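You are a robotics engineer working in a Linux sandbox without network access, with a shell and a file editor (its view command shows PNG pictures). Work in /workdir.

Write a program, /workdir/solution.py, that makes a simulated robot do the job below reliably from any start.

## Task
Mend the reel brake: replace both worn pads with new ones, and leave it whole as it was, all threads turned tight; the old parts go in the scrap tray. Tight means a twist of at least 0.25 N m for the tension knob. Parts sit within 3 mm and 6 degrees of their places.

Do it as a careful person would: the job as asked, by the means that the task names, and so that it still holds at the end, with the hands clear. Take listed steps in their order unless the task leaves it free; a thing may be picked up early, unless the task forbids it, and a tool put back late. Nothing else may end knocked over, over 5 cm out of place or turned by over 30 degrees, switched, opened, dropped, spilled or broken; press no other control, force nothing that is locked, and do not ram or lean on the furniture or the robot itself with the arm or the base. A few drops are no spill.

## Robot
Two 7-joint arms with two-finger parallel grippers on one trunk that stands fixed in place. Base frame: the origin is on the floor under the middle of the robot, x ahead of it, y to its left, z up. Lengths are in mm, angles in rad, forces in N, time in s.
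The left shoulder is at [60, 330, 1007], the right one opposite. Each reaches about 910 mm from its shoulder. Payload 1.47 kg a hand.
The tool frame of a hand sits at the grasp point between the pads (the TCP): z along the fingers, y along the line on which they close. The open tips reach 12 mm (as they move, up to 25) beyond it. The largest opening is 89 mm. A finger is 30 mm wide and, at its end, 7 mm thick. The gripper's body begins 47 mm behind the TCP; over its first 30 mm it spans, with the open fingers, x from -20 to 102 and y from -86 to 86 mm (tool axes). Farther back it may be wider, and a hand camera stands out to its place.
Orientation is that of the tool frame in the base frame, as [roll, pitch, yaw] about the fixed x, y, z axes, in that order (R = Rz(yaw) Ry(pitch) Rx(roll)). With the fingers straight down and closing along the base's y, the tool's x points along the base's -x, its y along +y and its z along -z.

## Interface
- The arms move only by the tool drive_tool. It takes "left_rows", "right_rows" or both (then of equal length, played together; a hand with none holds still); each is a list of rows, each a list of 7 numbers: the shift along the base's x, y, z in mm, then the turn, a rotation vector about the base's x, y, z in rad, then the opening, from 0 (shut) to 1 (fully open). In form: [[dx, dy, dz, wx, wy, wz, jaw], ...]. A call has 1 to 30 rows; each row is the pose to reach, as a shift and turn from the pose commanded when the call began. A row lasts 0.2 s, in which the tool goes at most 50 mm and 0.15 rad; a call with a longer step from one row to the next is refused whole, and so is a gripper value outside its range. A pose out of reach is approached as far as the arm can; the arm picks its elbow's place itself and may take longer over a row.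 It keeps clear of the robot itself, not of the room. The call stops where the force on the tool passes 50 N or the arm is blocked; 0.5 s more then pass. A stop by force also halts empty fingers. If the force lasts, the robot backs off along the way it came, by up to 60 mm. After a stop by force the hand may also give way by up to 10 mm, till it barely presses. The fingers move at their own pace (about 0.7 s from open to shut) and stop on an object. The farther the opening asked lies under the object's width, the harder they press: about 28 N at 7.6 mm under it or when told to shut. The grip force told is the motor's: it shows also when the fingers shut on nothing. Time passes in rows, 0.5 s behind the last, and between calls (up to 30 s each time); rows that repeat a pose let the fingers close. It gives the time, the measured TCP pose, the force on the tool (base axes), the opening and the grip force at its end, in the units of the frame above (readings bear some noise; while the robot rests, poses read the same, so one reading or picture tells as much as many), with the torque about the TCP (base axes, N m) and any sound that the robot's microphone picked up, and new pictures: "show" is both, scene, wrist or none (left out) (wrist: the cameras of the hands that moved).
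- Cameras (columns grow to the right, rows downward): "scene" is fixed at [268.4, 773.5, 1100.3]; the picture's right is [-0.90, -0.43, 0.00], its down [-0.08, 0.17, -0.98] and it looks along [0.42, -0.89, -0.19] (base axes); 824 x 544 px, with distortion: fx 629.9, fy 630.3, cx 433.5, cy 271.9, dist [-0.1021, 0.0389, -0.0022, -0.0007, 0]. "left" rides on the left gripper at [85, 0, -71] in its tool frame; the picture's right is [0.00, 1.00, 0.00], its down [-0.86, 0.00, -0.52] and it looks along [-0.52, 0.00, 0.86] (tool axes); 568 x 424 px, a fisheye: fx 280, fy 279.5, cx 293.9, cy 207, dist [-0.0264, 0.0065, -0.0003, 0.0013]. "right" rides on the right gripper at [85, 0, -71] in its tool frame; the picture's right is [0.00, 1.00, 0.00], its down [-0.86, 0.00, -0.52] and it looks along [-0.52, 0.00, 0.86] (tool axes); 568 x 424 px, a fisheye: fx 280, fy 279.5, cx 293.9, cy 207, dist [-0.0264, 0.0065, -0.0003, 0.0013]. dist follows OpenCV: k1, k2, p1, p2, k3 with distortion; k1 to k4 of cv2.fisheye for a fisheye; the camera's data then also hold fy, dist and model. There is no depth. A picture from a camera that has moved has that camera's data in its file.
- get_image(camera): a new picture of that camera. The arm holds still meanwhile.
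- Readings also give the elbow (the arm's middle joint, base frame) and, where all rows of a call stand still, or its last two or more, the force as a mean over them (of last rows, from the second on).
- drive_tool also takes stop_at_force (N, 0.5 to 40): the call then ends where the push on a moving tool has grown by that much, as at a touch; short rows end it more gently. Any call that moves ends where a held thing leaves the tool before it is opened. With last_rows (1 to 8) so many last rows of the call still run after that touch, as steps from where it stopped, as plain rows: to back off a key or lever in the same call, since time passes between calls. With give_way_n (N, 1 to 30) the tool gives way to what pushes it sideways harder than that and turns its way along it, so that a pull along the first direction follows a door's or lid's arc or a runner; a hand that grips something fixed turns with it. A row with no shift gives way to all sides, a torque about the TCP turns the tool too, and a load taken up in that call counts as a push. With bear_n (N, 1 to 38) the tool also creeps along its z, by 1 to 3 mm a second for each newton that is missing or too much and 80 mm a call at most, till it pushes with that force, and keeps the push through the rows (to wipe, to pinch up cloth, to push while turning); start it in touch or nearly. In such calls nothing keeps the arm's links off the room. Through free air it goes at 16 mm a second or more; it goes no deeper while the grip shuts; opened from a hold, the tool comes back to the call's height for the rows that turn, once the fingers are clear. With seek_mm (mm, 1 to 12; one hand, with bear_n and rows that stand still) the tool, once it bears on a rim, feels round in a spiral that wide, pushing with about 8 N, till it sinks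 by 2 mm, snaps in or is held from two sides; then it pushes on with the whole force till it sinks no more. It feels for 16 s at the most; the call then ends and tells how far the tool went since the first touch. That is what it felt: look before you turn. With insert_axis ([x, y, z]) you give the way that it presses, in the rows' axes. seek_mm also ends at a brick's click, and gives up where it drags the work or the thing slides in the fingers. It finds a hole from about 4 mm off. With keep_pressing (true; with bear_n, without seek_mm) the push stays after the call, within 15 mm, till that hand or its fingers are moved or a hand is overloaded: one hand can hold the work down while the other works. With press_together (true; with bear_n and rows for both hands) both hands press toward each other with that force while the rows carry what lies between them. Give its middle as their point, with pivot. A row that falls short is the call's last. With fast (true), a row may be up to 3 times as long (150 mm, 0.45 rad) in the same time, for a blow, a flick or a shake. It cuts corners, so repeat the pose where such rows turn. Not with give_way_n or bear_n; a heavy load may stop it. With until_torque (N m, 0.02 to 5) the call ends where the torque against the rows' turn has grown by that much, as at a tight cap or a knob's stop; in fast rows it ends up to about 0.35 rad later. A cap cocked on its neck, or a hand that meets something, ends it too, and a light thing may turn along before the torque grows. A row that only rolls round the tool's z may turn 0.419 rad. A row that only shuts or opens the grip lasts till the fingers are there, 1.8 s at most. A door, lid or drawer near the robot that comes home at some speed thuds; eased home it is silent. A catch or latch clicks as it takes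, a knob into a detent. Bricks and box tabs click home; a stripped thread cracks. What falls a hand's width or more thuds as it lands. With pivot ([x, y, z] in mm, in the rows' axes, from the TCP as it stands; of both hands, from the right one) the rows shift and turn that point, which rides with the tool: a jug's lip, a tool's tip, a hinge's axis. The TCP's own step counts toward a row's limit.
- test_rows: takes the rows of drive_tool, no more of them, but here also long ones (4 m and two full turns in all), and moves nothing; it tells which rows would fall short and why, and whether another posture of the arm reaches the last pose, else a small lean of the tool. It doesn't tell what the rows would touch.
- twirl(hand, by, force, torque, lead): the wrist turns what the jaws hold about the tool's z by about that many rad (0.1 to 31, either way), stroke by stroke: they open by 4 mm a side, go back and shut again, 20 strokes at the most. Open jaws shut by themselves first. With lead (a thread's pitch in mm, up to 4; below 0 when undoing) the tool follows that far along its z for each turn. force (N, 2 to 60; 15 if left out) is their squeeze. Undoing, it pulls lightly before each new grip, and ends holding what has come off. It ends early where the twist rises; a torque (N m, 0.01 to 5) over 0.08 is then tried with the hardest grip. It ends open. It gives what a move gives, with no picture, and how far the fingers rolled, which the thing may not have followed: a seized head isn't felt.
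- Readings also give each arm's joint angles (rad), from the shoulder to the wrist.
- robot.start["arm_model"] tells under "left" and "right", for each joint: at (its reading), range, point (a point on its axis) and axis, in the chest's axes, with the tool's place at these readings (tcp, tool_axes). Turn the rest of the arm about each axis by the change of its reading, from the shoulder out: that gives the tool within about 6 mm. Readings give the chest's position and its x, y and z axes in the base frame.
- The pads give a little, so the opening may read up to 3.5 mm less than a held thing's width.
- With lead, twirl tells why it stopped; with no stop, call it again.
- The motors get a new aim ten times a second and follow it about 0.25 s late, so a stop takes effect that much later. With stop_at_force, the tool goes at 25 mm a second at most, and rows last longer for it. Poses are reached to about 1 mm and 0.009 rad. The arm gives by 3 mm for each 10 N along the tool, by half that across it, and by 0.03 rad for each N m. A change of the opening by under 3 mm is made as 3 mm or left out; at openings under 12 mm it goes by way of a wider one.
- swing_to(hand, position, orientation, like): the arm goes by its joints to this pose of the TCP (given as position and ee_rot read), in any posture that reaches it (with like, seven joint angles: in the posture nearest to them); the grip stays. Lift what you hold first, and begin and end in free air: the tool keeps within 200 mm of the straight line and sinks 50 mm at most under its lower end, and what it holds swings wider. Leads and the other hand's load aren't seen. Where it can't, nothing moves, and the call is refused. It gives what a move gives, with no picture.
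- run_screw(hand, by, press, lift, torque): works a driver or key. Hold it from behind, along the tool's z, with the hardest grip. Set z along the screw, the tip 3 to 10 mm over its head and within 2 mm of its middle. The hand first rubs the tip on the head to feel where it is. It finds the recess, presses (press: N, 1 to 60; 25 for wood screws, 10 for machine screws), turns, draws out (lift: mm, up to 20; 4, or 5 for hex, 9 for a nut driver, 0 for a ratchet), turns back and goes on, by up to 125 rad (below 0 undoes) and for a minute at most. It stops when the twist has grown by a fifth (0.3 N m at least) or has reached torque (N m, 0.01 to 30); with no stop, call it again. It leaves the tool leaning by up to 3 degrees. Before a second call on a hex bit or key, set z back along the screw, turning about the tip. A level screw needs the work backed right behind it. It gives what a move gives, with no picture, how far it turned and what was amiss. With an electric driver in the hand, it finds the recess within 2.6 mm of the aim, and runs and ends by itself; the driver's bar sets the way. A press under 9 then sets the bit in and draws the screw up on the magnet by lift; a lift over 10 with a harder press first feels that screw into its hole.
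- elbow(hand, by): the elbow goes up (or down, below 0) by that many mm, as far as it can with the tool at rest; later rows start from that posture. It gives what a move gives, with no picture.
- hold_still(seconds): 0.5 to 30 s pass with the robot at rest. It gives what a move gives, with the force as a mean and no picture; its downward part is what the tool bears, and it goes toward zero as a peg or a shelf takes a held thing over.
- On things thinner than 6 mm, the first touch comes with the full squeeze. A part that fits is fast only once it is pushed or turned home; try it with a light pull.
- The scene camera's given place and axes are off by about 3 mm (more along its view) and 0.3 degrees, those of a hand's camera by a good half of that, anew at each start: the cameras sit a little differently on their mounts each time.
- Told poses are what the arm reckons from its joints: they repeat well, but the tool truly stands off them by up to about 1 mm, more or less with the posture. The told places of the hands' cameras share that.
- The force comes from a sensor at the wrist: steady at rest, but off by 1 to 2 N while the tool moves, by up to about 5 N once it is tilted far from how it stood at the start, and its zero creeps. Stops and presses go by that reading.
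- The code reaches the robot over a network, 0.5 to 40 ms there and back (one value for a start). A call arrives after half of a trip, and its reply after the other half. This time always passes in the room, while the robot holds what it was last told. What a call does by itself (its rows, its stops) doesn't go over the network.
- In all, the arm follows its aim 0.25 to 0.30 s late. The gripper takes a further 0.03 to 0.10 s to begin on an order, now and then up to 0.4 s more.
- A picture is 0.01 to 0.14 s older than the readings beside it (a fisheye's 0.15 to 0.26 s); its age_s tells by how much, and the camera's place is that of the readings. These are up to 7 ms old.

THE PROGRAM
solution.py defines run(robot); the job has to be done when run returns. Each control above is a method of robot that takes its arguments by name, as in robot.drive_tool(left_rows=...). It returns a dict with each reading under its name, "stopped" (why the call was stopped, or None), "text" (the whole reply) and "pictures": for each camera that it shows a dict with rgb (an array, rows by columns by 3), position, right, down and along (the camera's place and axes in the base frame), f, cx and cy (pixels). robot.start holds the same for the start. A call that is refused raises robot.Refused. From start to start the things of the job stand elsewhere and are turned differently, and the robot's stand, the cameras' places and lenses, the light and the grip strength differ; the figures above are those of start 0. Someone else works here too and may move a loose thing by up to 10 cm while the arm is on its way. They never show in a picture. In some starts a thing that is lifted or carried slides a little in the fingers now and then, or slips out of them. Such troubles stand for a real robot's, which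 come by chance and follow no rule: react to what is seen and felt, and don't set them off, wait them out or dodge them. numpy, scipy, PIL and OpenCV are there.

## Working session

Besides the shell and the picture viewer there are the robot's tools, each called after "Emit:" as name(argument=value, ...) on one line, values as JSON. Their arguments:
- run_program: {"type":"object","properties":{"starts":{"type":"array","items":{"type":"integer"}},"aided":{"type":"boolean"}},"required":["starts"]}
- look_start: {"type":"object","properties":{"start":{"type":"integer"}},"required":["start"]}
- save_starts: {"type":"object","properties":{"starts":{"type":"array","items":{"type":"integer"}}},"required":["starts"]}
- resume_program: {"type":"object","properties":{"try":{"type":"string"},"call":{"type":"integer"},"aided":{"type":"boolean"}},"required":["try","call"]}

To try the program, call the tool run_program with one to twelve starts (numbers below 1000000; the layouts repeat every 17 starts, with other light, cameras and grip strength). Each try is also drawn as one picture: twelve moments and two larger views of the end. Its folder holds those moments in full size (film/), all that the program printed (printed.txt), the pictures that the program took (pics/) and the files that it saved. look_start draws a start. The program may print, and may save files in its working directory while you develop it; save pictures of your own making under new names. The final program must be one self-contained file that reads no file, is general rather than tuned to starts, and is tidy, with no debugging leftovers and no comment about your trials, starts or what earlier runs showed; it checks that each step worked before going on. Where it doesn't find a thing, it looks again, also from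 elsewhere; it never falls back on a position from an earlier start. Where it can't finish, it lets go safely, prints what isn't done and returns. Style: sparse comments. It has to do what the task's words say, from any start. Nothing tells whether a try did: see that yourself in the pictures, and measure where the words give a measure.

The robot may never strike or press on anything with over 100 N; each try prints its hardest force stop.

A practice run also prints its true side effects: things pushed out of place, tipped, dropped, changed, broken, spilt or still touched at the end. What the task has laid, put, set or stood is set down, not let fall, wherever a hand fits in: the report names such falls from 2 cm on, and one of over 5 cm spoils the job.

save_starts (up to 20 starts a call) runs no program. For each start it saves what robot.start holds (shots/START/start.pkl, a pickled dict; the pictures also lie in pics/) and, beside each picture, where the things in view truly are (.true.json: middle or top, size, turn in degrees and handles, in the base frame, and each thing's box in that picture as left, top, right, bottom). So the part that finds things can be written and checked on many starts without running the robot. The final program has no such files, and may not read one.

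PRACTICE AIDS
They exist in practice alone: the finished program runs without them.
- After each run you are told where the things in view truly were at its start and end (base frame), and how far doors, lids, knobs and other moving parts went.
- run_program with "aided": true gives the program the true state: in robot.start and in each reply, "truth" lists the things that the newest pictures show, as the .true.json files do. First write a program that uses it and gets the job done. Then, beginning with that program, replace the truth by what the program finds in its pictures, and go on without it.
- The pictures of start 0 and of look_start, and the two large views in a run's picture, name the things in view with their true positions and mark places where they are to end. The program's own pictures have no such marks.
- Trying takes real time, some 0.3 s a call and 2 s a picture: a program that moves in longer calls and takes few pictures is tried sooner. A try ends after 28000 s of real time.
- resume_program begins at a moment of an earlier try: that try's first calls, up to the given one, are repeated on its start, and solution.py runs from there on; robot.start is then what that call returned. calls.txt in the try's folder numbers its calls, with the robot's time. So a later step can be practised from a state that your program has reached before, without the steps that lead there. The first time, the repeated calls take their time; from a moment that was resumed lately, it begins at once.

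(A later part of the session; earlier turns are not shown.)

Emit:
run_program(starts=[0,8,13,4,10,2], aided=true)

```text
start 0: the program ran to its end; ended at 526 s after 404 calls; force stops 0; side effects: none; picture: runs/011_start0/film.png
truly, at the start (base frame, mm): brake pad middle [559.0, 165.0, 755.0], turned -72.0 degrees; brake disc middle [680.0, 80.0, 811.0], turned -90.0 degrees; brake pad middle [648.0, 195.0, 755.0], turned -72.0 degrees; pressure plate middle [680.0, 80.0, 829.0], turned -90.0 degrees; coil spring middle [680.0, 80.0, 850.0], turned -90.0 degrees; spring collar middle [680.0, 80.0, 870.0], turned -90.0 degrees; tension knob middle [680.0, 80.0, 886.0], turned -90.0 degrees; worn pad middle [680.0, 80.0, 801.0], turned -90.0 degrees; worn pad middle [680.0, 80.0, 821.0], turned -90.0 degrees; scrap tray top [694.0, -178.0, 744.0], turned -62.0 degrees
truly, at the end (base frame, mm): brake pad middle [680.0, 80.0, 801.0], turned -75.0 degrees; brake disc middle [680.0, 80.0, 811.0], turned -87.0 degrees; brake pad middle [680.0, 81.0, 821.0], turned -85.0 degrees; pressure plate middle [680.0, 80.0, 829.0], turned -88.0 degrees; coil spring middle [681.0, 80.0, 850.0], turned -89.0 degrees; spring collar middle [680.0, 80.0, 870.0], turned -88.0 degrees; tension knob middle [680.0, 80.0, 886.0], turned 128.0 degrees; worn pad middle [669.0, -192.0, 747.0], turned -109.0 degrees; worn pad middle [722.0, -163.0, 747.0], turned -108.0 degrees; scrap tray top [695.0, -177.0, 744.0], turned -62.0 degrees; scrap tray middle [695.0, -177.0, 755.0], turned -62.0 degrees; pad rest middle [603.0, 180.0, 746.0], turned -72.0 degrees
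f [ 0.1  0.1 -0.1] m [-0.04  0.    0.02] o 44.4 q [ 0.48  0.78 -0.17  1.1   0.12  1.28  1.53] 
screwed                l t 490.0 p [679.7  80.  903.2] e [-0.3  0.   0. ] f [-0.6  0.2  2.9] m [-0.12  0.07  0.05] o 44.0 q [ 0.08  0.84  0.54  1.09 -0.41  1.31 -2.41] 
grip                   l t 496.9 p [679.4  79.6 904.1] e [-0.6 -0.4  0.9] f [-1.2  0.5  0.5] m [-0.08 -0.05  0.02] o 44.0 q [ 0.49  0.78 -0.17  1.11  0.13  1.26  1.52] 
screwed                l t 500.3 p [679.7  79.9 902.7] e [-0.3 -0.1  0. ] f [-1.4  0.8  3.5] m [-0.04  0.12  0.05] o 44.0 q [ 0.08  0.84  0.53  1.08 -0.41  1.32 -2.42] 
grip                   l t 506.6 p [679.7  80.2 903.2] e [-0.3  0.2  0.5] f [-0.8  0.3  0.7] m [-0.02  0.03  0.  ] o 44.0 q [ 0.49  0.78 -0.18  1.1   0.14  1.27  1.52] 
!!! STOP 510.3 stopped in row 14 (left hand): the torque grew by the amount asked; the commanded pose is now the measured one
screwed                l t 510.3 p [679.1  80.  902.2] e [0. 0. 0.] f [ 0.1 -0.5  0.1] m [ 0.46  0.12 -0.08] o 44.0 q [ 0.08  0.83  0.53  1.11 -0.4   1.3  -2.4 ] stopped in row 14 (left hand): the torque grew by the amount asked; the commanded pose is 

left_elbow: [304.0, 284.1, 1171.1]
right_position: [570.3, -249.6, 1010.1]
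right_ee_rot: [-3.14, 0.388, -2.112]
right_force: [-0.4, 0.1, 1.1]
right_moment: [-0.05, -0.03, -0.04]
right_opening: 65.6
right_grip_force: 0.1
right_joint angles: [0.079, -0.026, -0.042, 2.03, 0.394, 0.956, 1.95]
right_elbow: [105.1, -329.0, 1301.2]
left joints allow a turn about the tool's z of: [0.698, -5.76]
chest position: [0.0, 0.1, 1006.9]
chest axes: [[1.0, 0.0, 0.0], [0.0, 1.0, 0.0], [0.0, 0.0, 1.0]]
stopped in row 14 (left hand): the torque grew by the amount asked; the commanded pose is now the measured one
   held tight tension knob (array([-0.84, -0.13, 16.2 ]), [680.0, 80.0, 886.0], 0) 44.0
more                   l t 511.1 p [679.1  80.  902.2] e [0. 0. 0.] f [ 0.9 -1.5 -0.1] m [ 0.06 -0.2   0.06] o 44.0 q [ 0.08  0.83  0.53  1.1  -0.4   1.3  -2.4 ] 
more                   l t 511.9 p [679.1  80.  902.1] e [ 0.   0.  -0.1] f [-1.7  1.2  1.2] m [-0.18  0.07  0.63] o 44.4 q [ 0.08  0.83  0.53  1.1  -0.4   1.3  -2.41] 
more                   l t 512.6 p [679.  80. 902.] e [-0.1  0.  -0.2] f [-0.7 -0.3  0.4] m [0.29 0.1  0.66] o 44.4 q [ 0.08  0.83  0.53  1.11 -0.4   1.3  -2.43] 
more                   l t 513.4 p [679.  80. 902.] e [-0.1  0.  -0.2] f [ 0.4 -1.3  0. ] m [-0.01 -0.19  0.52] o 44.4 q [ 0.08  0.83  0.54  1.11 -0.41  1.3  -2.45]

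start 8: the program ran to its end; ended at 322 s after 252 calls; force stops 3, the hardest at 60 N; side effects: brake worn is still touched; picture: runs/011_start8/film.png
truly, at the start (base frame, mm): brake pad middle [362.0, 260.0, 755.0], turned -63.0 degrees; brake disc middle [530.0, 80.0, 811.0], turned -90.0 degrees; brake pad middle [445.0, 303.0, 755.0], turned -63.0 degrees; pressure plate middle [530.0, 80.0, 829.0], turned -90.0 degrees; coil spring middle [530.0, 80.0, 850.0], turned -90.0 degrees; spring collar middle [530.0, 80.0, 870.0], turned -90.0 degrees; tension knob middle [530.0, 80.0, 886.0], turned -90.0 degrees; worn pad middle [530.0, 80.0, 801.0], turned -90.0 degrees; worn pad middle [530.0, 80.0, 821.0], turned -90.0 degrees; scrap tray top [418.0, -96.0, 744.0], turned -124.0 degrees; scrap tray middle [418.0, -96.0, 755.0], turned -124.0 degrees; pad rest middle [403.0, 281.0, 746.0], turned -63.0 degrees; reel brake leaflet middle [803.0, 57.0, 873.0], turned -93.0 degrees
truly, at the end (base frame, mm): brake pad middle [529.0, 80.0, 801.0], turned -77.0 degrees; brake disc middle [499.0, 45.0, 817.0], turned -115.0 degrees; brake pad middle [445.0, 303.0, 755.0], turned -63.0 degrees; pressure plate middle [545.0, 485.0, 745.0], turned -45.0 degrees; coil spring middle [611.0, 405.0, 756.0], turned -55.0 degrees; spring collar middle [686.0, 440.0, 744.0], turned -53.0 degrees; tension knob middle [360.0, 401.0, 751.0], turned -167.0 degrees; worn pad middle [497.0, 44.0, 807.0], turned -110.0 degrees; worn pad middle [446.0, -109.0, 747.0], turned -102.0 degrees; scrap tray top [422.0, -93.0, 744.0], turned -124.0 degrees; scrap tray middle [422.0, -93.0, 755.0], turned -124.0 degrees; pad rest middle [403.0, 281.0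, 746.0], turned -63.0 degrees; reel brake leaflet middle [803.0, 57.0, 873.0], turned -93.0 degrees
0.0, 'tilt': 2, 'foot_top_z': [803.0, 811.0]}, {'name': 'worn pad', 'centre': [446.0, -109.0, 747.0], 'size': [56.0, 56.0, 6.0], 'yaw': -102.0, 'tilt': 0, 'foot_top_z': [744.0, 750.0]}, {'name': 'scrap tray', 'top': [422.0, -93.0, 744.0], 'size': [114.0, 164.0], 'yaw': -124.0}, {'name': 'scrap tray', 'centre': [422.0, -93.0, 755.0], 'size': [120.0, 170.0, 30.0], 'yaw': -124.0, 'tilt': 0, 'foot_top_z': [740.0, 770.0]}, {'name': 'pad rest', 'centre': [403.0, 281.0, 746.0], 'size': [40.0, 150.0, 12.0], 'yaw': -63.0, 'tilt': 0, 'foot_top_z': [740.0, 752.0]}, {'name': 'reel brake leaflet', 'centre': [803.0, 57.0, 873.0], 'size': [420.0, 193.0, 265.0], 'yaw': -93.0, 'tilt': 0, 'foot_top_z': [740.0, 1005.0]}]
[{'name': 'brake pad', 'centre': [529.0, 80.0, 801.0], 'size': [56.0, 56.0, 6.0], 'yaw': -77.0, 'tilt': 0, 'foot_top_z': [798.0, 804.0]}, {'name': 'brake disc', 'centre': [499.0, 45.0, 817.0], 'size': [50.0, 50.0, 14.0], 'yaw': -115.0, 'tilt': 2, 'foot_top_z': [809.0, 825.0]}, {'name': 'brake pad', 'centre': [445.0, 303.0, 755.0], 'size': [56.0, 56.0, 6.0], 'yaw': -63.0, 'tilt': 0, 'foot_top_z': [752.0, 758.0]}, {'name': 'pressure plate', 'centre': [545.0, 485.0, 745.0], 'size': [50.0, 50.0, 10.0], 'yaw': -45.0, 'tilt': 0, 'foot_top_z': [740.0, 750.0]}, {'name': 'coil spring', 'centre': [611.0, 405.0, 756.0], 'size': [28.0, 28.0, 32.0], 'yaw': -55.0, 'tilt': 0, 'foot_top_z': [740.0, 772.0]}, {'name': 'spring collar', 'centre': [686.0, 440.0, 744.0], 'size': [38.0, 38.0, 9.0], 'yaw': -53.0, 'tilt': 0, 'foot_top_z': [740.0, 749.0]}, {'name': 'tension knob', 'centre': [360.0, 401.0, 751.0], 'size': [50.0, 44.0, 22.0], 'yaw': -167.0, 'tilt': 0, 'foot_top_z': [740.0, 762.0]}, {'name':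 'worn pad', 'centre': [497.0, 44.0, 807.0], 'size': [56.0, 56.0, 6.0], 'yaw': -110.0, 'tilt': 2, 'foot_top_z': [803.0, 811.0]}, {'name': 'worn pad', 'centre': [446.0, -109.0, 747.0], 'size': [56.0, 56.0, 6.0], 'yaw': -102.0, 'tilt': 0, 'foot_top_z': [744.0, 750.0]}, {'name': 'scrap tray', 'top': [422.0, -93.0, 744.0], 'size': [114.0, 164.0], 'yaw': -124.0}, {'name': 'scrap tray', 'centre': [422.0, -93.0, 755.0], 'size': [120.0, 170.0, 30.0], 'yaw': -124.0, 'tilt': 0, 'foot_top_z': [740.0, 770.0]}, {'name': 'pad rest', 'centre': [403.0, 281.0, 746.0], 'size': [40.0, 150.0, 12.0], 'yaw': -63.0, 'tilt': 0, 'foot_top_z': [740.0, 752.0]}, {'name': 'reel brake leaflet', 'centre': [803.0, 57.0, 873.0], 'size': [420.0, 193.0, 265.0], 'yaw': -93.0, 'tilt': 0, 'foot_top_z': [740.0, 1005.0]}]

start 13: the program ran to its end; ended at 517 s after 404 calls; force stops 0; side effects: none; picture: runs/011_start13/film.png
truly, at the start (base frame, mm): brake pad middle [636.0, 195.0, 755.0], turned -63.0 degrees; brake disc middle [680.0, -20.0, 811.0], turned -90.0 degrees; brake pad middle [719.0, 238.0, 755.0], turned -63.0 degrees; pressure plate middle [680.0, -20.0, 829.0], turned -90.0 degrees; coil spring middle [680.0, -20.0, 850.0], turned -90.0 degrees; spring collar middle [680.0, -20.0, 870.0], turned -90.0 degrees; tension knob middle [680.0, -20.0, 886.0], turned -90.0 degrees; worn pad middle [680.0, -20.0, 801.0], turned -90.0 degrees; worn pad middle [680.0, -20.0, 821.0], turned -90.0 degrees; scrap tray top [601.0, -360.0, 744.0], turned -65.0 degrees
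truly, at the end (base frame, mm): brake pad middle [680.0, -20.0, 801.0], turned -71.0 degrees; brake disc middle [680.0, -20.0, 811.0], turned -94.0 degrees; brake pad middle [680.0, -20.0, 821.0], turned -85.0 degrees; pressure plate middle [680.0, -20.0, 829.0], turned -94.0 degrees; coil spring middle [681.0, -20.0, 850.0], turned -91.0 degrees; spring collar middle [680.0, -20.0, 870.0], turned -91.0 degrees; tension knob middle [680.0, -20.0, 886.0], turned 156.0 degrees; worn pad middle [575.0, -372.0, 747.0], turned -121.0 degrees; worn pad middle [630.0, -346.0, 747.0], turned -117.0 degrees; scrap tray top [603.0, -360.0, 744.0], turned -65.0 degrees; scrap tray middle [603.0, -360.0, 755.0], turned -65.0 degrees; pad rest middle [678.0, 216.0, 746.0], turned -63.0 degrees
.1] f [ 5.6  4.1 -0.5] m [-0.14  0.04  0.03] o 44.4 q [ 0.28  0.96  0.43  0.82 -0.35  1.41 -2.15] 
screwed                r t 486.7 p [680.  -19.2 905.2] e [0.  0.8 0. ] f [4.4 4.1 3.7] m [-0.23  0.24  0.04] o 44.4 q [ 0.56  0.94 -0.21  0.83  0.18  1.39  1.84] 
grip                   r t 493.6 p [680.3 -19.7 905.1] e [ 0.3  0.3 -0.1] f [ 4.7  3.1 -0.5] m [-0.11  0.1   0.01] o 44.4 q [ 0.28  0.96  0.43  0.83 -0.35  1.4  -2.15] 
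screwed                r t 496.9 p [680.2 -19.4 904. ] e [0.2 0.6 0. ] f [4.4 4.6 3.3] m [-0.29  0.19  0.05] o 44.4 q [ 0.56  0.94 -0.22  0.82  0.18  1.39  1.84] 
grip                   r t 503.6 p [679.8 -19.8 904. ] e [-0.2  0.2  0. ] f [ 0.4  3.6 -0.4] m [-0.14  0.1  -0.01] o 44.4 q [ 0.28  0.96  0.43  0.83 -0.35  1.4  -2.15] 
!!! STOP 507.3 stopped in row 14 (right hand): the torque grew by the amount asked; the commanded pose is now the measured one
screwed                r t 507.3 p [680.2 -19.9 902.8] e [0. 0. 0.] f [-1.8  2.1  2. ] m [-0.4   0.35  0.15] o 44.4 q [ 0.56  0.94 -0.22  0.82  0.18  1.39  1.82] stopped in row 14 (right hand): the torque grew by the amount asked; the commanded pose is
.958]
left_elbow: [98.9, 332.9, 1302.0]
right_position: [680.2, -19.9, 902.8]
right_ee_rot: [3.14, 0.0, -1.421]
right_force: [-1.8, 2.1, 2.0]
right_moment: [-0.4, 0.35, 0.15]
right_opening: 44.4
right_grip_force: 27.8
right_joint angles: [0.559, 0.944, -0.216, 0.824, 0.18, 1.389, 1.819]
right_elbow: [293.2, -198.0, 1137.2]
right joints allow a turn about the tool's z of: [1.396, -5.061]
chest position: [0.1, 0.1, 1006.8]
chest axes: [[1.0, 0.0, 0.0], [0.0, 1.0, 0.0], [0.0, 0.0, 1.0]]
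stopped in row 14 (right hand): the torque grew by the amount asked; the commanded pose is now the measured one
   held tight tension knob (array([ 0.07,  0.19, 16.8 ]), [680.0, -20.0, 886.0], 0) 44.4
more                   r t 508.0 p [680.2 -19.9 902.8] e [0. 0. 0.] f [-1.9  1.2  1.9] m [-0.32  0.28  0.57] o 44.4 q [ 0.56  0.95 -0.22  0.82  0.18  1.39  1.82] 
more                   r t 508.8 p [680.2 -20.  902.7] e [ 0.  -0.1 -0.1] f [-0.7  0.7 -0.7] m [ 0.1  -0.58  0.33] o 44.4 q [ 0.56  0.94 -0.22  0.82  0.18  1.39  1.84] 
more                   r t 509.5 p [680.2 -20.  902.7] e [ 0.  -0.1 -0.1] f [ 3.   1.7 -0.6] m [0.14 0.27 0.49] o 44.4 q [ 0.56  0.94 -0.22  0.83  0.19  1.39  1.85] 
more                   r t 510.2 p [680.2 -19.9 902.6] e [ 0.   0.  -0.2] f [-2.   0.   2.2] m [-0.2   0.14  0.67] o 44.4 q [ 0.56  0.95 -0.22  0.82  0.19  1.4   1.87]

start 4: the program ran to its end; ended at 371 s after 303 calls; force stops 0; side effects: none; picture: runs/011_start4/film.png
truly, at the start (base frame, mm): brake pad middle [446.0, 164.0, 755.0], turned -102.0 degrees; brake disc middle [530.0, 30.0, 811.0], turned -90.0 degrees; brake pad middle [538.0, 144.0, 755.0], turned -102.0 degrees; pressure plate middle [530.0, 30.0, 829.0], turned -90.0 degrees; coil spring middle [530.0, 30.0, 850.0], turned -90.0 degrees; spring collar middle [530.0, 30.0, 870.0], turned -90.0 degrees; tension knob middle [530.0, 30.0, 886.0], turned -90.0 degrees; worn pad middle [530.0, 30.0, 801.0], turned -90.0 degrees; worn pad middle [530.0, 30.0, 821.0], turned -90.0 degrees; scrap tray top [588.0, -303.0, 744.0], turned -81.0 degrees; pad rest middle [492.0, 154.0, 746.0], turned -102.0 degrees
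truly, at the end (base frame, mm): brake pad middle [530.0, 30.0, 801.0], turned -111.0 degrees; brake disc middle [530.0, 30.0, 811.0], turned -92.0 degrees; brake pad middle [531.0, 30.0, 821.0], turned -113.0 degrees; pressure plate middle [530.0, 30.0, 829.0], turned -92.0 degrees; coil spring middle [652.0, 343.0, 756.0], turned -48.0 degrees; spring collar middle [685.0, 430.0, 744.0], turned -49.0 degrees; tension knob middle [361.0, 390.0, 751.0], turned -169.0 degrees; worn pad middle [559.0, -306.0, 747.0], turned -124.0 degrees; worn pad middle [619.0, -298.0, 747.0], turned -123.0 degrees; scrap tray top [589.0, -302.0, 744.0], turned -81.0 degrees; pad rest middle [492.0, 154.0, 746.0], turned -102.0 degrees; reel brake leaflet middle [804.0, 33.0, 873.0], turned -94.0 degrees; scrap tray middle [589.0, -302.0, 755.0], turned -81.0 degrees
, 'tilt': 0, 'foot_top_z': [744.0, 750.0]}, {'name': 'worn pad', 'centre': [619.0, -298.0, 747.0], 'size': [56.0, 56.0, 6.0], 'yaw': -123.0, 'tilt': 0, 'foot_top_z': [744.0, 750.0]}, {'name': 'scrap tray', 'top': [589.0, -302.0, 744.0], 'size': [114.0, 164.0], 'yaw': -81.0}, {'name': 'pad rest', 'centre': [492.0, 154.0, 746.0], 'size': [40.0, 150.0, 12.0], 'yaw': -102.0, 'tilt': 0, 'foot_top_z': [740.0, 752.0]}, {'name': 'reel brake leaflet', 'centre': [804.0, 33.0, 873.0], 'size': [420.0, 193.0, 265.0], 'yaw': -94.0, 'tilt': 0, 'foot_top_z': [740.0, 1005.0]}, {'name': 'scrap tray', 'centre': [589.0, -302.0, 755.0], 'size': [120.0, 170.0, 30.0], 'yaw': -81.0, 'tilt': 0, 'foot_top_z': [740.0, 770.0]}]
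[{'name': 'brake pad', 'centre': [530.0, 30.0, 801.0], 'size': [56.0, 56.0, 6.0], 'yaw': -111.0, 'tilt': 0, 'foot_top_z': [798.0, 804.0]}, {'name': 'brake disc', 'centre': [530.0, 30.0, 811.0], 'size': [50.0, 50.0, 14.0], 'yaw': -92.0, 'tilt': 0, 'foot_top_z': [804.0, 818.0]}, {'name': 'brake pad', 'centre': [531.0, 30.0, 821.0], 'size': [56.0, 56.0, 6.0], 'yaw': -113.0, 'tilt': 0, 'foot_top_z': [818.0, 824.0]}, {'name': 'pressure plate', 'centre': [530.0, 30.0, 829.0], 'size': [50.0, 50.0, 10.0], 'yaw': -92.0, 'tilt': 0, 'foot_top_z': [824.0, 834.0]}, {'name': 'coil spring', 'centre': [652.0, 343.0, 756.0], 'size': [28.0, 28.0, 32.0], 'yaw': -48.0, 'tilt': 0, 'foot_top_z': [740.0, 772.0]}, {'name': 'spring collar', 'centre': [685.0, 430.0, 744.0], 'size': [38.0, 38.0, 9.0], 'yaw': -49.0, 'tilt': 0, 'foot_top_z': [740.0, 749.0]}, {'name': 'tension knob', 'centre': [361.0, 390.0, 751.0], 'size': [50.0, 44.0, 22.0], 'yaw': -169.0, 'tilt': 0, 'foot_top_z': [740.0, 762.0]}, {'name': 'worn pad', 'centre': [559.0, -306.0, 747.0], 'size': [56.0, 56.0, 6.0], 'yaw': -124.0, 'tilt': 0, 'foot_top_z': [744.0, 750.0]}, {'name': 'worn pad', 'centre': [619.0, -298.0, 747.0], 'size': [56.0, 56.0, 6.0], 'yaw': -123.0, 'tilt': 0, 'foot_top_z': [744.0, 750.0]}, {'name': 'scrap tray', 'top': [589.0, -302.0, 744.0], 'size': [114.0, 164.0], 'yaw': -81.0}, {'name': 'pad rest', 'centre': [492.0, 154.0, 746.0], 'size': [40.0, 150.0, 12.0], 'yaw': -102.0, 'tilt': 0, 'foot_top_z': [740.0, 752.0]}, {'name': 'reel brake leaflet', 'centre': [804.0, 33.0, 873.0], 'size': [420.0, 193.0, 265.0], 'yaw': -94.0, 'tilt': 0, 'foot_top_z': [740.0, 1005.0]}, {'name': 'scrap tray', 'centre': [589.0, -302.0, 755.0], 'size': [120.0, 170.0, 30.0], 'yaw': -81.0, 'tilt': 0, 'foot_top_z': [740.0, 770.0]}]

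start 10: the program ran to its end; ended at 363 s after 304 calls; force stops 0; side effects: none; picture: runs/011_start10/film.png
truly, at the start (base frame, mm): brake pad middle [560.0, 132.0, 755.0], turned -87.0 degrees; brake disc middle [630.0, 30.0, 811.0], turned -90.0 degrees; brake pad middle [654.0, 138.0, 755.0], turned -87.0 degrees; pressure plate middle [630.0, 30.0, 829.0], turned -90.0 degrees; coil spring middle [630.0, 30.0, 850.0], turned -90.0 degrees; spring collar middle [630.0, 30.0, 870.0], turned -90.0 degrees; tension knob middle [630.0, 30.0, 886.0], turned -90.0 degrees; worn pad middle [630.0, 30.0, 801.0], turned -90.0 degrees; worn pad middle [630.0, 30.0, 821.0], turned -90.0 degrees; scrap tray top [514.0, -214.0, 744.0], turned -65.0 degrees
truly, at the end (base frame, mm): brake pad middle [630.0, 29.0, 801.0], turned -94.0 degrees; brake disc middle [630.0, 30.0, 811.0], turned -96.0 degrees; brake pad middle [630.0, 30.0, 821.0], turned -93.0 degrees; pressure plate middle [630.0, 30.0, 829.0], turned -92.0 degrees; spring collar middle [718.0, 363.0, 744.0], turned -65.0 degrees; tension knob middle [460.0, 390.0, 751.0], turned -171.0 degrees; worn pad middle [488.0, -226.0, 747.0], turned -107.0 degrees; worn pad middle [542.0, -201.0, 747.0], turned -102.0 degrees; scrap tray top [515.0, -214.0, 744.0], turned -65.0 degrees; pad rest middle [607.0, 135.0, 746.0], turned -87.0 degrees; reel brake leaflet middle [838.0, -7.0, 873.0], turned -89.0 degrees; scrap tray middle [515.0, -214.0, 755.0], turned -65.0 degrees
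-171.0, 'tilt': 0, 'foot_top_z': [740.0, 762.0]}, {'name': 'worn pad', 'centre': [488.0, -226.0, 747.0], 'size': [56.0, 56.0, 6.0], 'yaw': -107.0, 'tilt': 0, 'foot_top_z': [744.0, 750.0]}, {'name': 'worn pad', 'centre': [542.0, -201.0, 747.0], 'size': [56.0, 56.0, 6.0], 'yaw': -102.0, 'tilt': 0, 'foot_top_z': [744.0, 750.0]}, {'name': 'scrap tray', 'top': [515.0, -214.0, 744.0], 'size': [114.0, 164.0], 'yaw': -65.0}, {'name': 'pad rest', 'centre': [607.0, 135.0, 746.0], 'size': [40.0, 150.0, 12.0], 'yaw': -87.0, 'tilt': 0, 'foot_top_z': [740.0, 752.0]}, {'name': 'reel brake leaflet', 'centre': [838.0, -7.0, 873.0], 'size': [420.0, 193.0, 265.0], 'yaw': -89.0, 'tilt': 0, 'foot_top_z': [740.0, 1005.0]}, {'name': 'scrap tray', 'centre': [515.0, -214.0, 755.0], 'size': [120.0, 170.0, 30.0], 'yaw': -65.0, 'tilt': 0, 'foot_top_z': [740.0, 770.0]}]
[{'name': 'brake pad', 'centre': [630.0, 29.0, 801.0], 'size': [56.0, 56.0, 6.0], 'yaw': -94.0, 'tilt': 0, 'foot_top_z': [798.0, 804.0]}, {'name': 'brake disc', 'centre': [630.0, 30.0, 811.0], 'size': [50.0, 50.0, 14.0], 'yaw': -96.0, 'tilt': 0, 'foot_top_z': [804.0, 818.0]}, {'name': 'brake pad', 'centre': [630.0, 30.0, 821.0], 'size': [56.0, 56.0, 6.0], 'yaw': -93.0, 'tilt': 0, 'foot_top_z': [818.0, 824.0]}, {'name': 'pressure plate', 'centre': [630.0, 30.0, 829.0], 'size': [50.0, 50.0, 10.0], 'yaw': -92.0, 'tilt': 0, 'foot_top_z': [824.0, 834.0]}, {'name': 'spring collar', 'centre': [718.0, 363.0, 744.0], 'size': [38.0, 38.0, 9.0], 'yaw': -65.0, 'tilt': 0, 'foot_top_z': [740.0, 749.0]}, {'name': 'tension knob', 'centre': [460.0, 390.0, 751.0], 'size': [50.0, 44.0, 22.0], 'yaw': -171.0, 'tilt': 0, 'foot_top_z': [740.0, 762.0]}, {'name': 'worn pad', 'centre': [488.0, -226.0, 747.0], 'size': [56.0, 56.0, 6.0], 'yaw': -107.0, 'tilt':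 0, 'foot_top_z': [744.0, 750.0]}, {'name': 'worn pad', 'centre': [542.0, -201.0, 747.0], 'size': [56.0, 56.0, 6.0], 'yaw': -102.0, 'tilt': 0, 'foot_top_z': [744.0, 750.0]}, {'name': 'scrap tray', 'top': [515.0, -214.0, 744.0], 'size': [114.0, 164.0], 'yaw': -65.0}, {'name': 'pad rest', 'centre': [607.0, 135.0, 746.0], 'size': [40.0, 150.0, 12.0], 'yaw': -87.0, 'tilt': 0, 'foot_top_z': [740.0, 752.0]}, {'name': 'reel brake leaflet', 'centre': [838.0, -7.0, 873.0], 'size': [420.0, 193.0, 265.0], 'yaw': -89.0, 'tilt': 0, 'foot_top_z': [740.0, 1005.0]}, {'name': 'scrap tray', 'centre': [515.0, -214.0, 755.0], 'size': [120.0, 170.0, 30.0], 'yaw': -65.0, 'tilt': 0, 'foot_top_z': [740.0, 770.0]}]

start 2: the program ran to its end; ended at 512 s after 399 calls; force stops 0; side effects: none; picture: runs/011_start2/film.png
truly, at the start (base frame, mm): brake pad middle [519.0, 210.0, 755.0], turned -70.0 degrees; brake disc middle [580.0, 30.0, 811.0], turned -90.0 degrees; brake pad middle [607.0, 242.0, 755.0], turned -70.0 degrees; pressure plate middle [580.0, 30.0, 829.0], turned -90.0 degrees; coil spring middle [580.0, 30.0, 850.0], turned -90.0 degrees; spring collar middle [580.0, 30.0, 870.0], turned -90.0 degrees; tension knob middle [580.0, 30.0, 886.0], turned -90.0 degrees; worn pad middle [580.0, 30.0, 801.0], turned -90.0 degrees; worn pad middle [580.0, 30.0, 821.0], turned -90.0 degrees; scrap tray top [667.0, -252.0, 744.0], turned -100.0 degrees
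truly, at the end (base frame, mm): brake pad middle [580.0, 30.0, 801.0], turned -86.0 degrees; brake disc middle [580.0, 30.0, 811.0], turned -92.0 degrees; brake pad middle [580.0, 30.0, 821.0], turned -92.0 degrees; pressure plate middle [580.0, 30.0, 829.0], turned -92.0 degrees; coil spring middle [580.0, 30.0, 850.0], turned -91.0 degrees; spring collar middle [580.0, 30.0, 870.0], turned -92.0 degrees; tension knob middle [580.0, 30.0, 886.0], turned 129.0 degrees; worn pad middle [638.0, -246.0, 747.0], turned -116.0 degrees; worn pad middle [699.0, -256.0, 747.0], turned -116.0 degrees; scrap tray top [669.0, -251.0, 744.0], turned -100.0 degrees; pad rest middle [563.0, 226.0, 746.0], turned -70.0 degrees; scrap tray middle [669.0, -251.0, 755.0], turned -100.0 degrees
f [-0.3 -0.2  0. ] m [0.03 0.   0.01] o 44.5 q [ 0.54  0.49 -0.02  1.56  0.02  1.09  1.75] 
screwed                l t 476.9 p [579.5  29.6 903.4] e [-0.5 -0.4  0. ] f [-3.6  1.   3.5] m [-0.27 -0.06  0.05] o 44.5 q [ 0.01  0.59  0.67  1.55 -0.39  1.14 -2.2 ] 
grip                   l t 483.6 p [580.1  29.7 903.7] e [ 0.1 -0.3  0.3] f [ 0.5 -0.2  0.1] m [-0.04  0.01  0.02] o 44.5 q [ 0.56  0.49 -0.05  1.56  0.03  1.09  1.75] 
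screwed                l t 487.0 p [580.2  29.5 902.7] e [ 0.2 -0.5  0. ] f [-1.4  0.5  2.8] m [0.01 0.07 0.05] o 44.5 q [ 0.03  0.58  0.64  1.55 -0.37  1.14 -2.21] 
grip                   l t 493.3 p [580.6  30.1 902.7] e [0.6 0.1 0. ] f [ 1.  -0.2  0. ] m [-0.02  0.11  0.01] o 44.5 q [ 0.58  0.49 -0.07  1.56  0.04  1.08  1.73] 
!!! STOP 496.9 stopped in row 14 (left hand): the torque grew by the amount asked; the commanded pose is now the measured one
screwed                l t 496.9 p [579.9  29.6 901.7] e [0. 0. 0.] f [ 0.7 -1.2  0.2] m [ 0.69  0.33 -0.08] o 44.5 q [ 0.04  0.58  0.63  1.55 -0.36  1.13 -2.19] stopped in row 14 (left hand): the torque grew by the amount asked; the commanded pose is 
]
left_elbow: [254.2, 292.0, 1229.0]
right_position: [469.5, -300.2, 1010.4]
right_ee_rot: [-3.136, 0.384, -2.19]
right_force: [0.4, 0.3, 0.6]
right_moment: [-0.08, 0.09, 0.02]
right_opening: 65.5
right_grip_force: 0.0
right_joint angles: [0.106, -0.389, -0.166, 2.381, 0.316, 0.955, 1.979]
right_elbow: [-1.9, -345.0, 1298.2]
left joints allow a turn about the tool's z of: [1.047, -5.585]
chest position: [0.1, 0.0, 1007.1]
chest axes: [[1.0, 0.0, 0.0], [0.0, 1.0, 0.0], [0.0, 0.0, 1.0]]
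stopped in row 14 (left hand): the torque grew by the amount asked; the commanded pose is now the measured one
   held tight tension knob (array([-0.15,  0.4 , 15.7 ]), [580.0, 30.0, 886.0], 0) 44.5
more                   l t 497.7 p [579.9  29.6 901.5] e [ 0.   0.  -0.2] f [-2.   2.3  0.8] m [-0.48 -0.16  0.27] o 44.5 q [ 0.04  0.58  0.63  1.55 -0.36  1.13 -2.19] 
more                   l t 498.5 p [579.9  29.6 901.4] e [ 0.   0.  -0.3] f [ 0.6 -1.9 -0.3] m [0.26 0.   0.53] o 43.9 q [ 0.04  0.58  0.63  1.55 -0.37  1.13 -2.2 ] 
more                   l t 499.2 p [579.9  29.6 901.3] e [ 0.   0.  -0.4] f [ 0.1 -1.1 -0.1] m [-0.37 -0.18  0.46] o 43.9 q [ 0.04  0.58  0.63  1.55 -0.37  1.13 -2.22] 
more                   l t 499.9 p [579.9  29.6 901.3] e [ 0.   0.  -0.4] f [-1.8  0.1  1.3] m [0.35 0.04 0.69] o 44.5 q [ 0.03  0.58  0.64  1.55 -0.37  1.13 -2.24]
```

```bash
cd /workdir; for d in runs/01[1-6]*; do echo == $d; grep -A0 '!!!' $d/printed.txt | cut -c1-250; done
```

```text
== runs/011_start0
!!! STOP 510.3 stopped in row 14 (left hand): the torque grew by the amount asked; the commanded pose is now the measured one
== runs/011_start10
!!! STOP 147.8 stopped in row 10 (left hand): the held thing left the tool; the commanded pose is now the measured one
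!!! SOUND 147.8 ['heard: thud']
--
!!! FAILED job
== runs/011_start13
!!! CAUGHT
--
!!! STOP 507.3 stopped in row 14 (right hand): the torque grew by the amount asked; the commanded pose is now the measured one
== runs/011_start2
!!! STOP 496.9 stopped in row 14 (left hand): the torque grew by the amount asked; the commanded pose is now the measured one
== runs/011_start4
!!! FAILED job
== runs/011_start8
!!! STOP 14.9 stopped in row 3 (right hand): the arm was blocked; the commanded pose is now the measured one
--
!!! STOP 230.5 stopped in row 3 (left hand): the held thing left the tool; the commanded pose is now the measured one
--
!!! STOP 231.5 stopped in row 3 (left hand): the force on the tool passed its limit at 56 N (the readings are from after the stop); the commanded pose is now the measured one
!!! STOP 232.4 stopped in row 3 (left hand): the force on the tool passed its limit at 51 N (the readings are from after the stop); the commanded pose is now the measured one
--
!!! STOP 233.6 stopped in row 3 (left hand): the held thing left the tool; the commanded pose is now the measured one
--
!!! MOVED brake disc 561.3243269269558 {'name': 'brake disc', 'centre': [394.0, -78.0, 757.0], 'size': [50.0, 50.0, 14.0], 'yaw': -101.0, 'tilt': 0, 'foot_top_z': [750.0, 764.0]}
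--
!!! MOVED scrap tray [419. -94. 755.] {'name': 'scrap tray', 'centre': [422.0, -93.0, 755.0], 'size': [120.0, 170.0, 30.0], 'yaw': -124.0, 'tilt': 0, 'foot_top_z': [740.0, 770.0]}
--
!!! CAUGHT
!!! STOP 322.2 stopped in row 4 (left hand): the force on the tool passed its limit at 60 N (the readings are from after the stop); the commanded pose is now the measured one
!!! FAILED  49, in play
```

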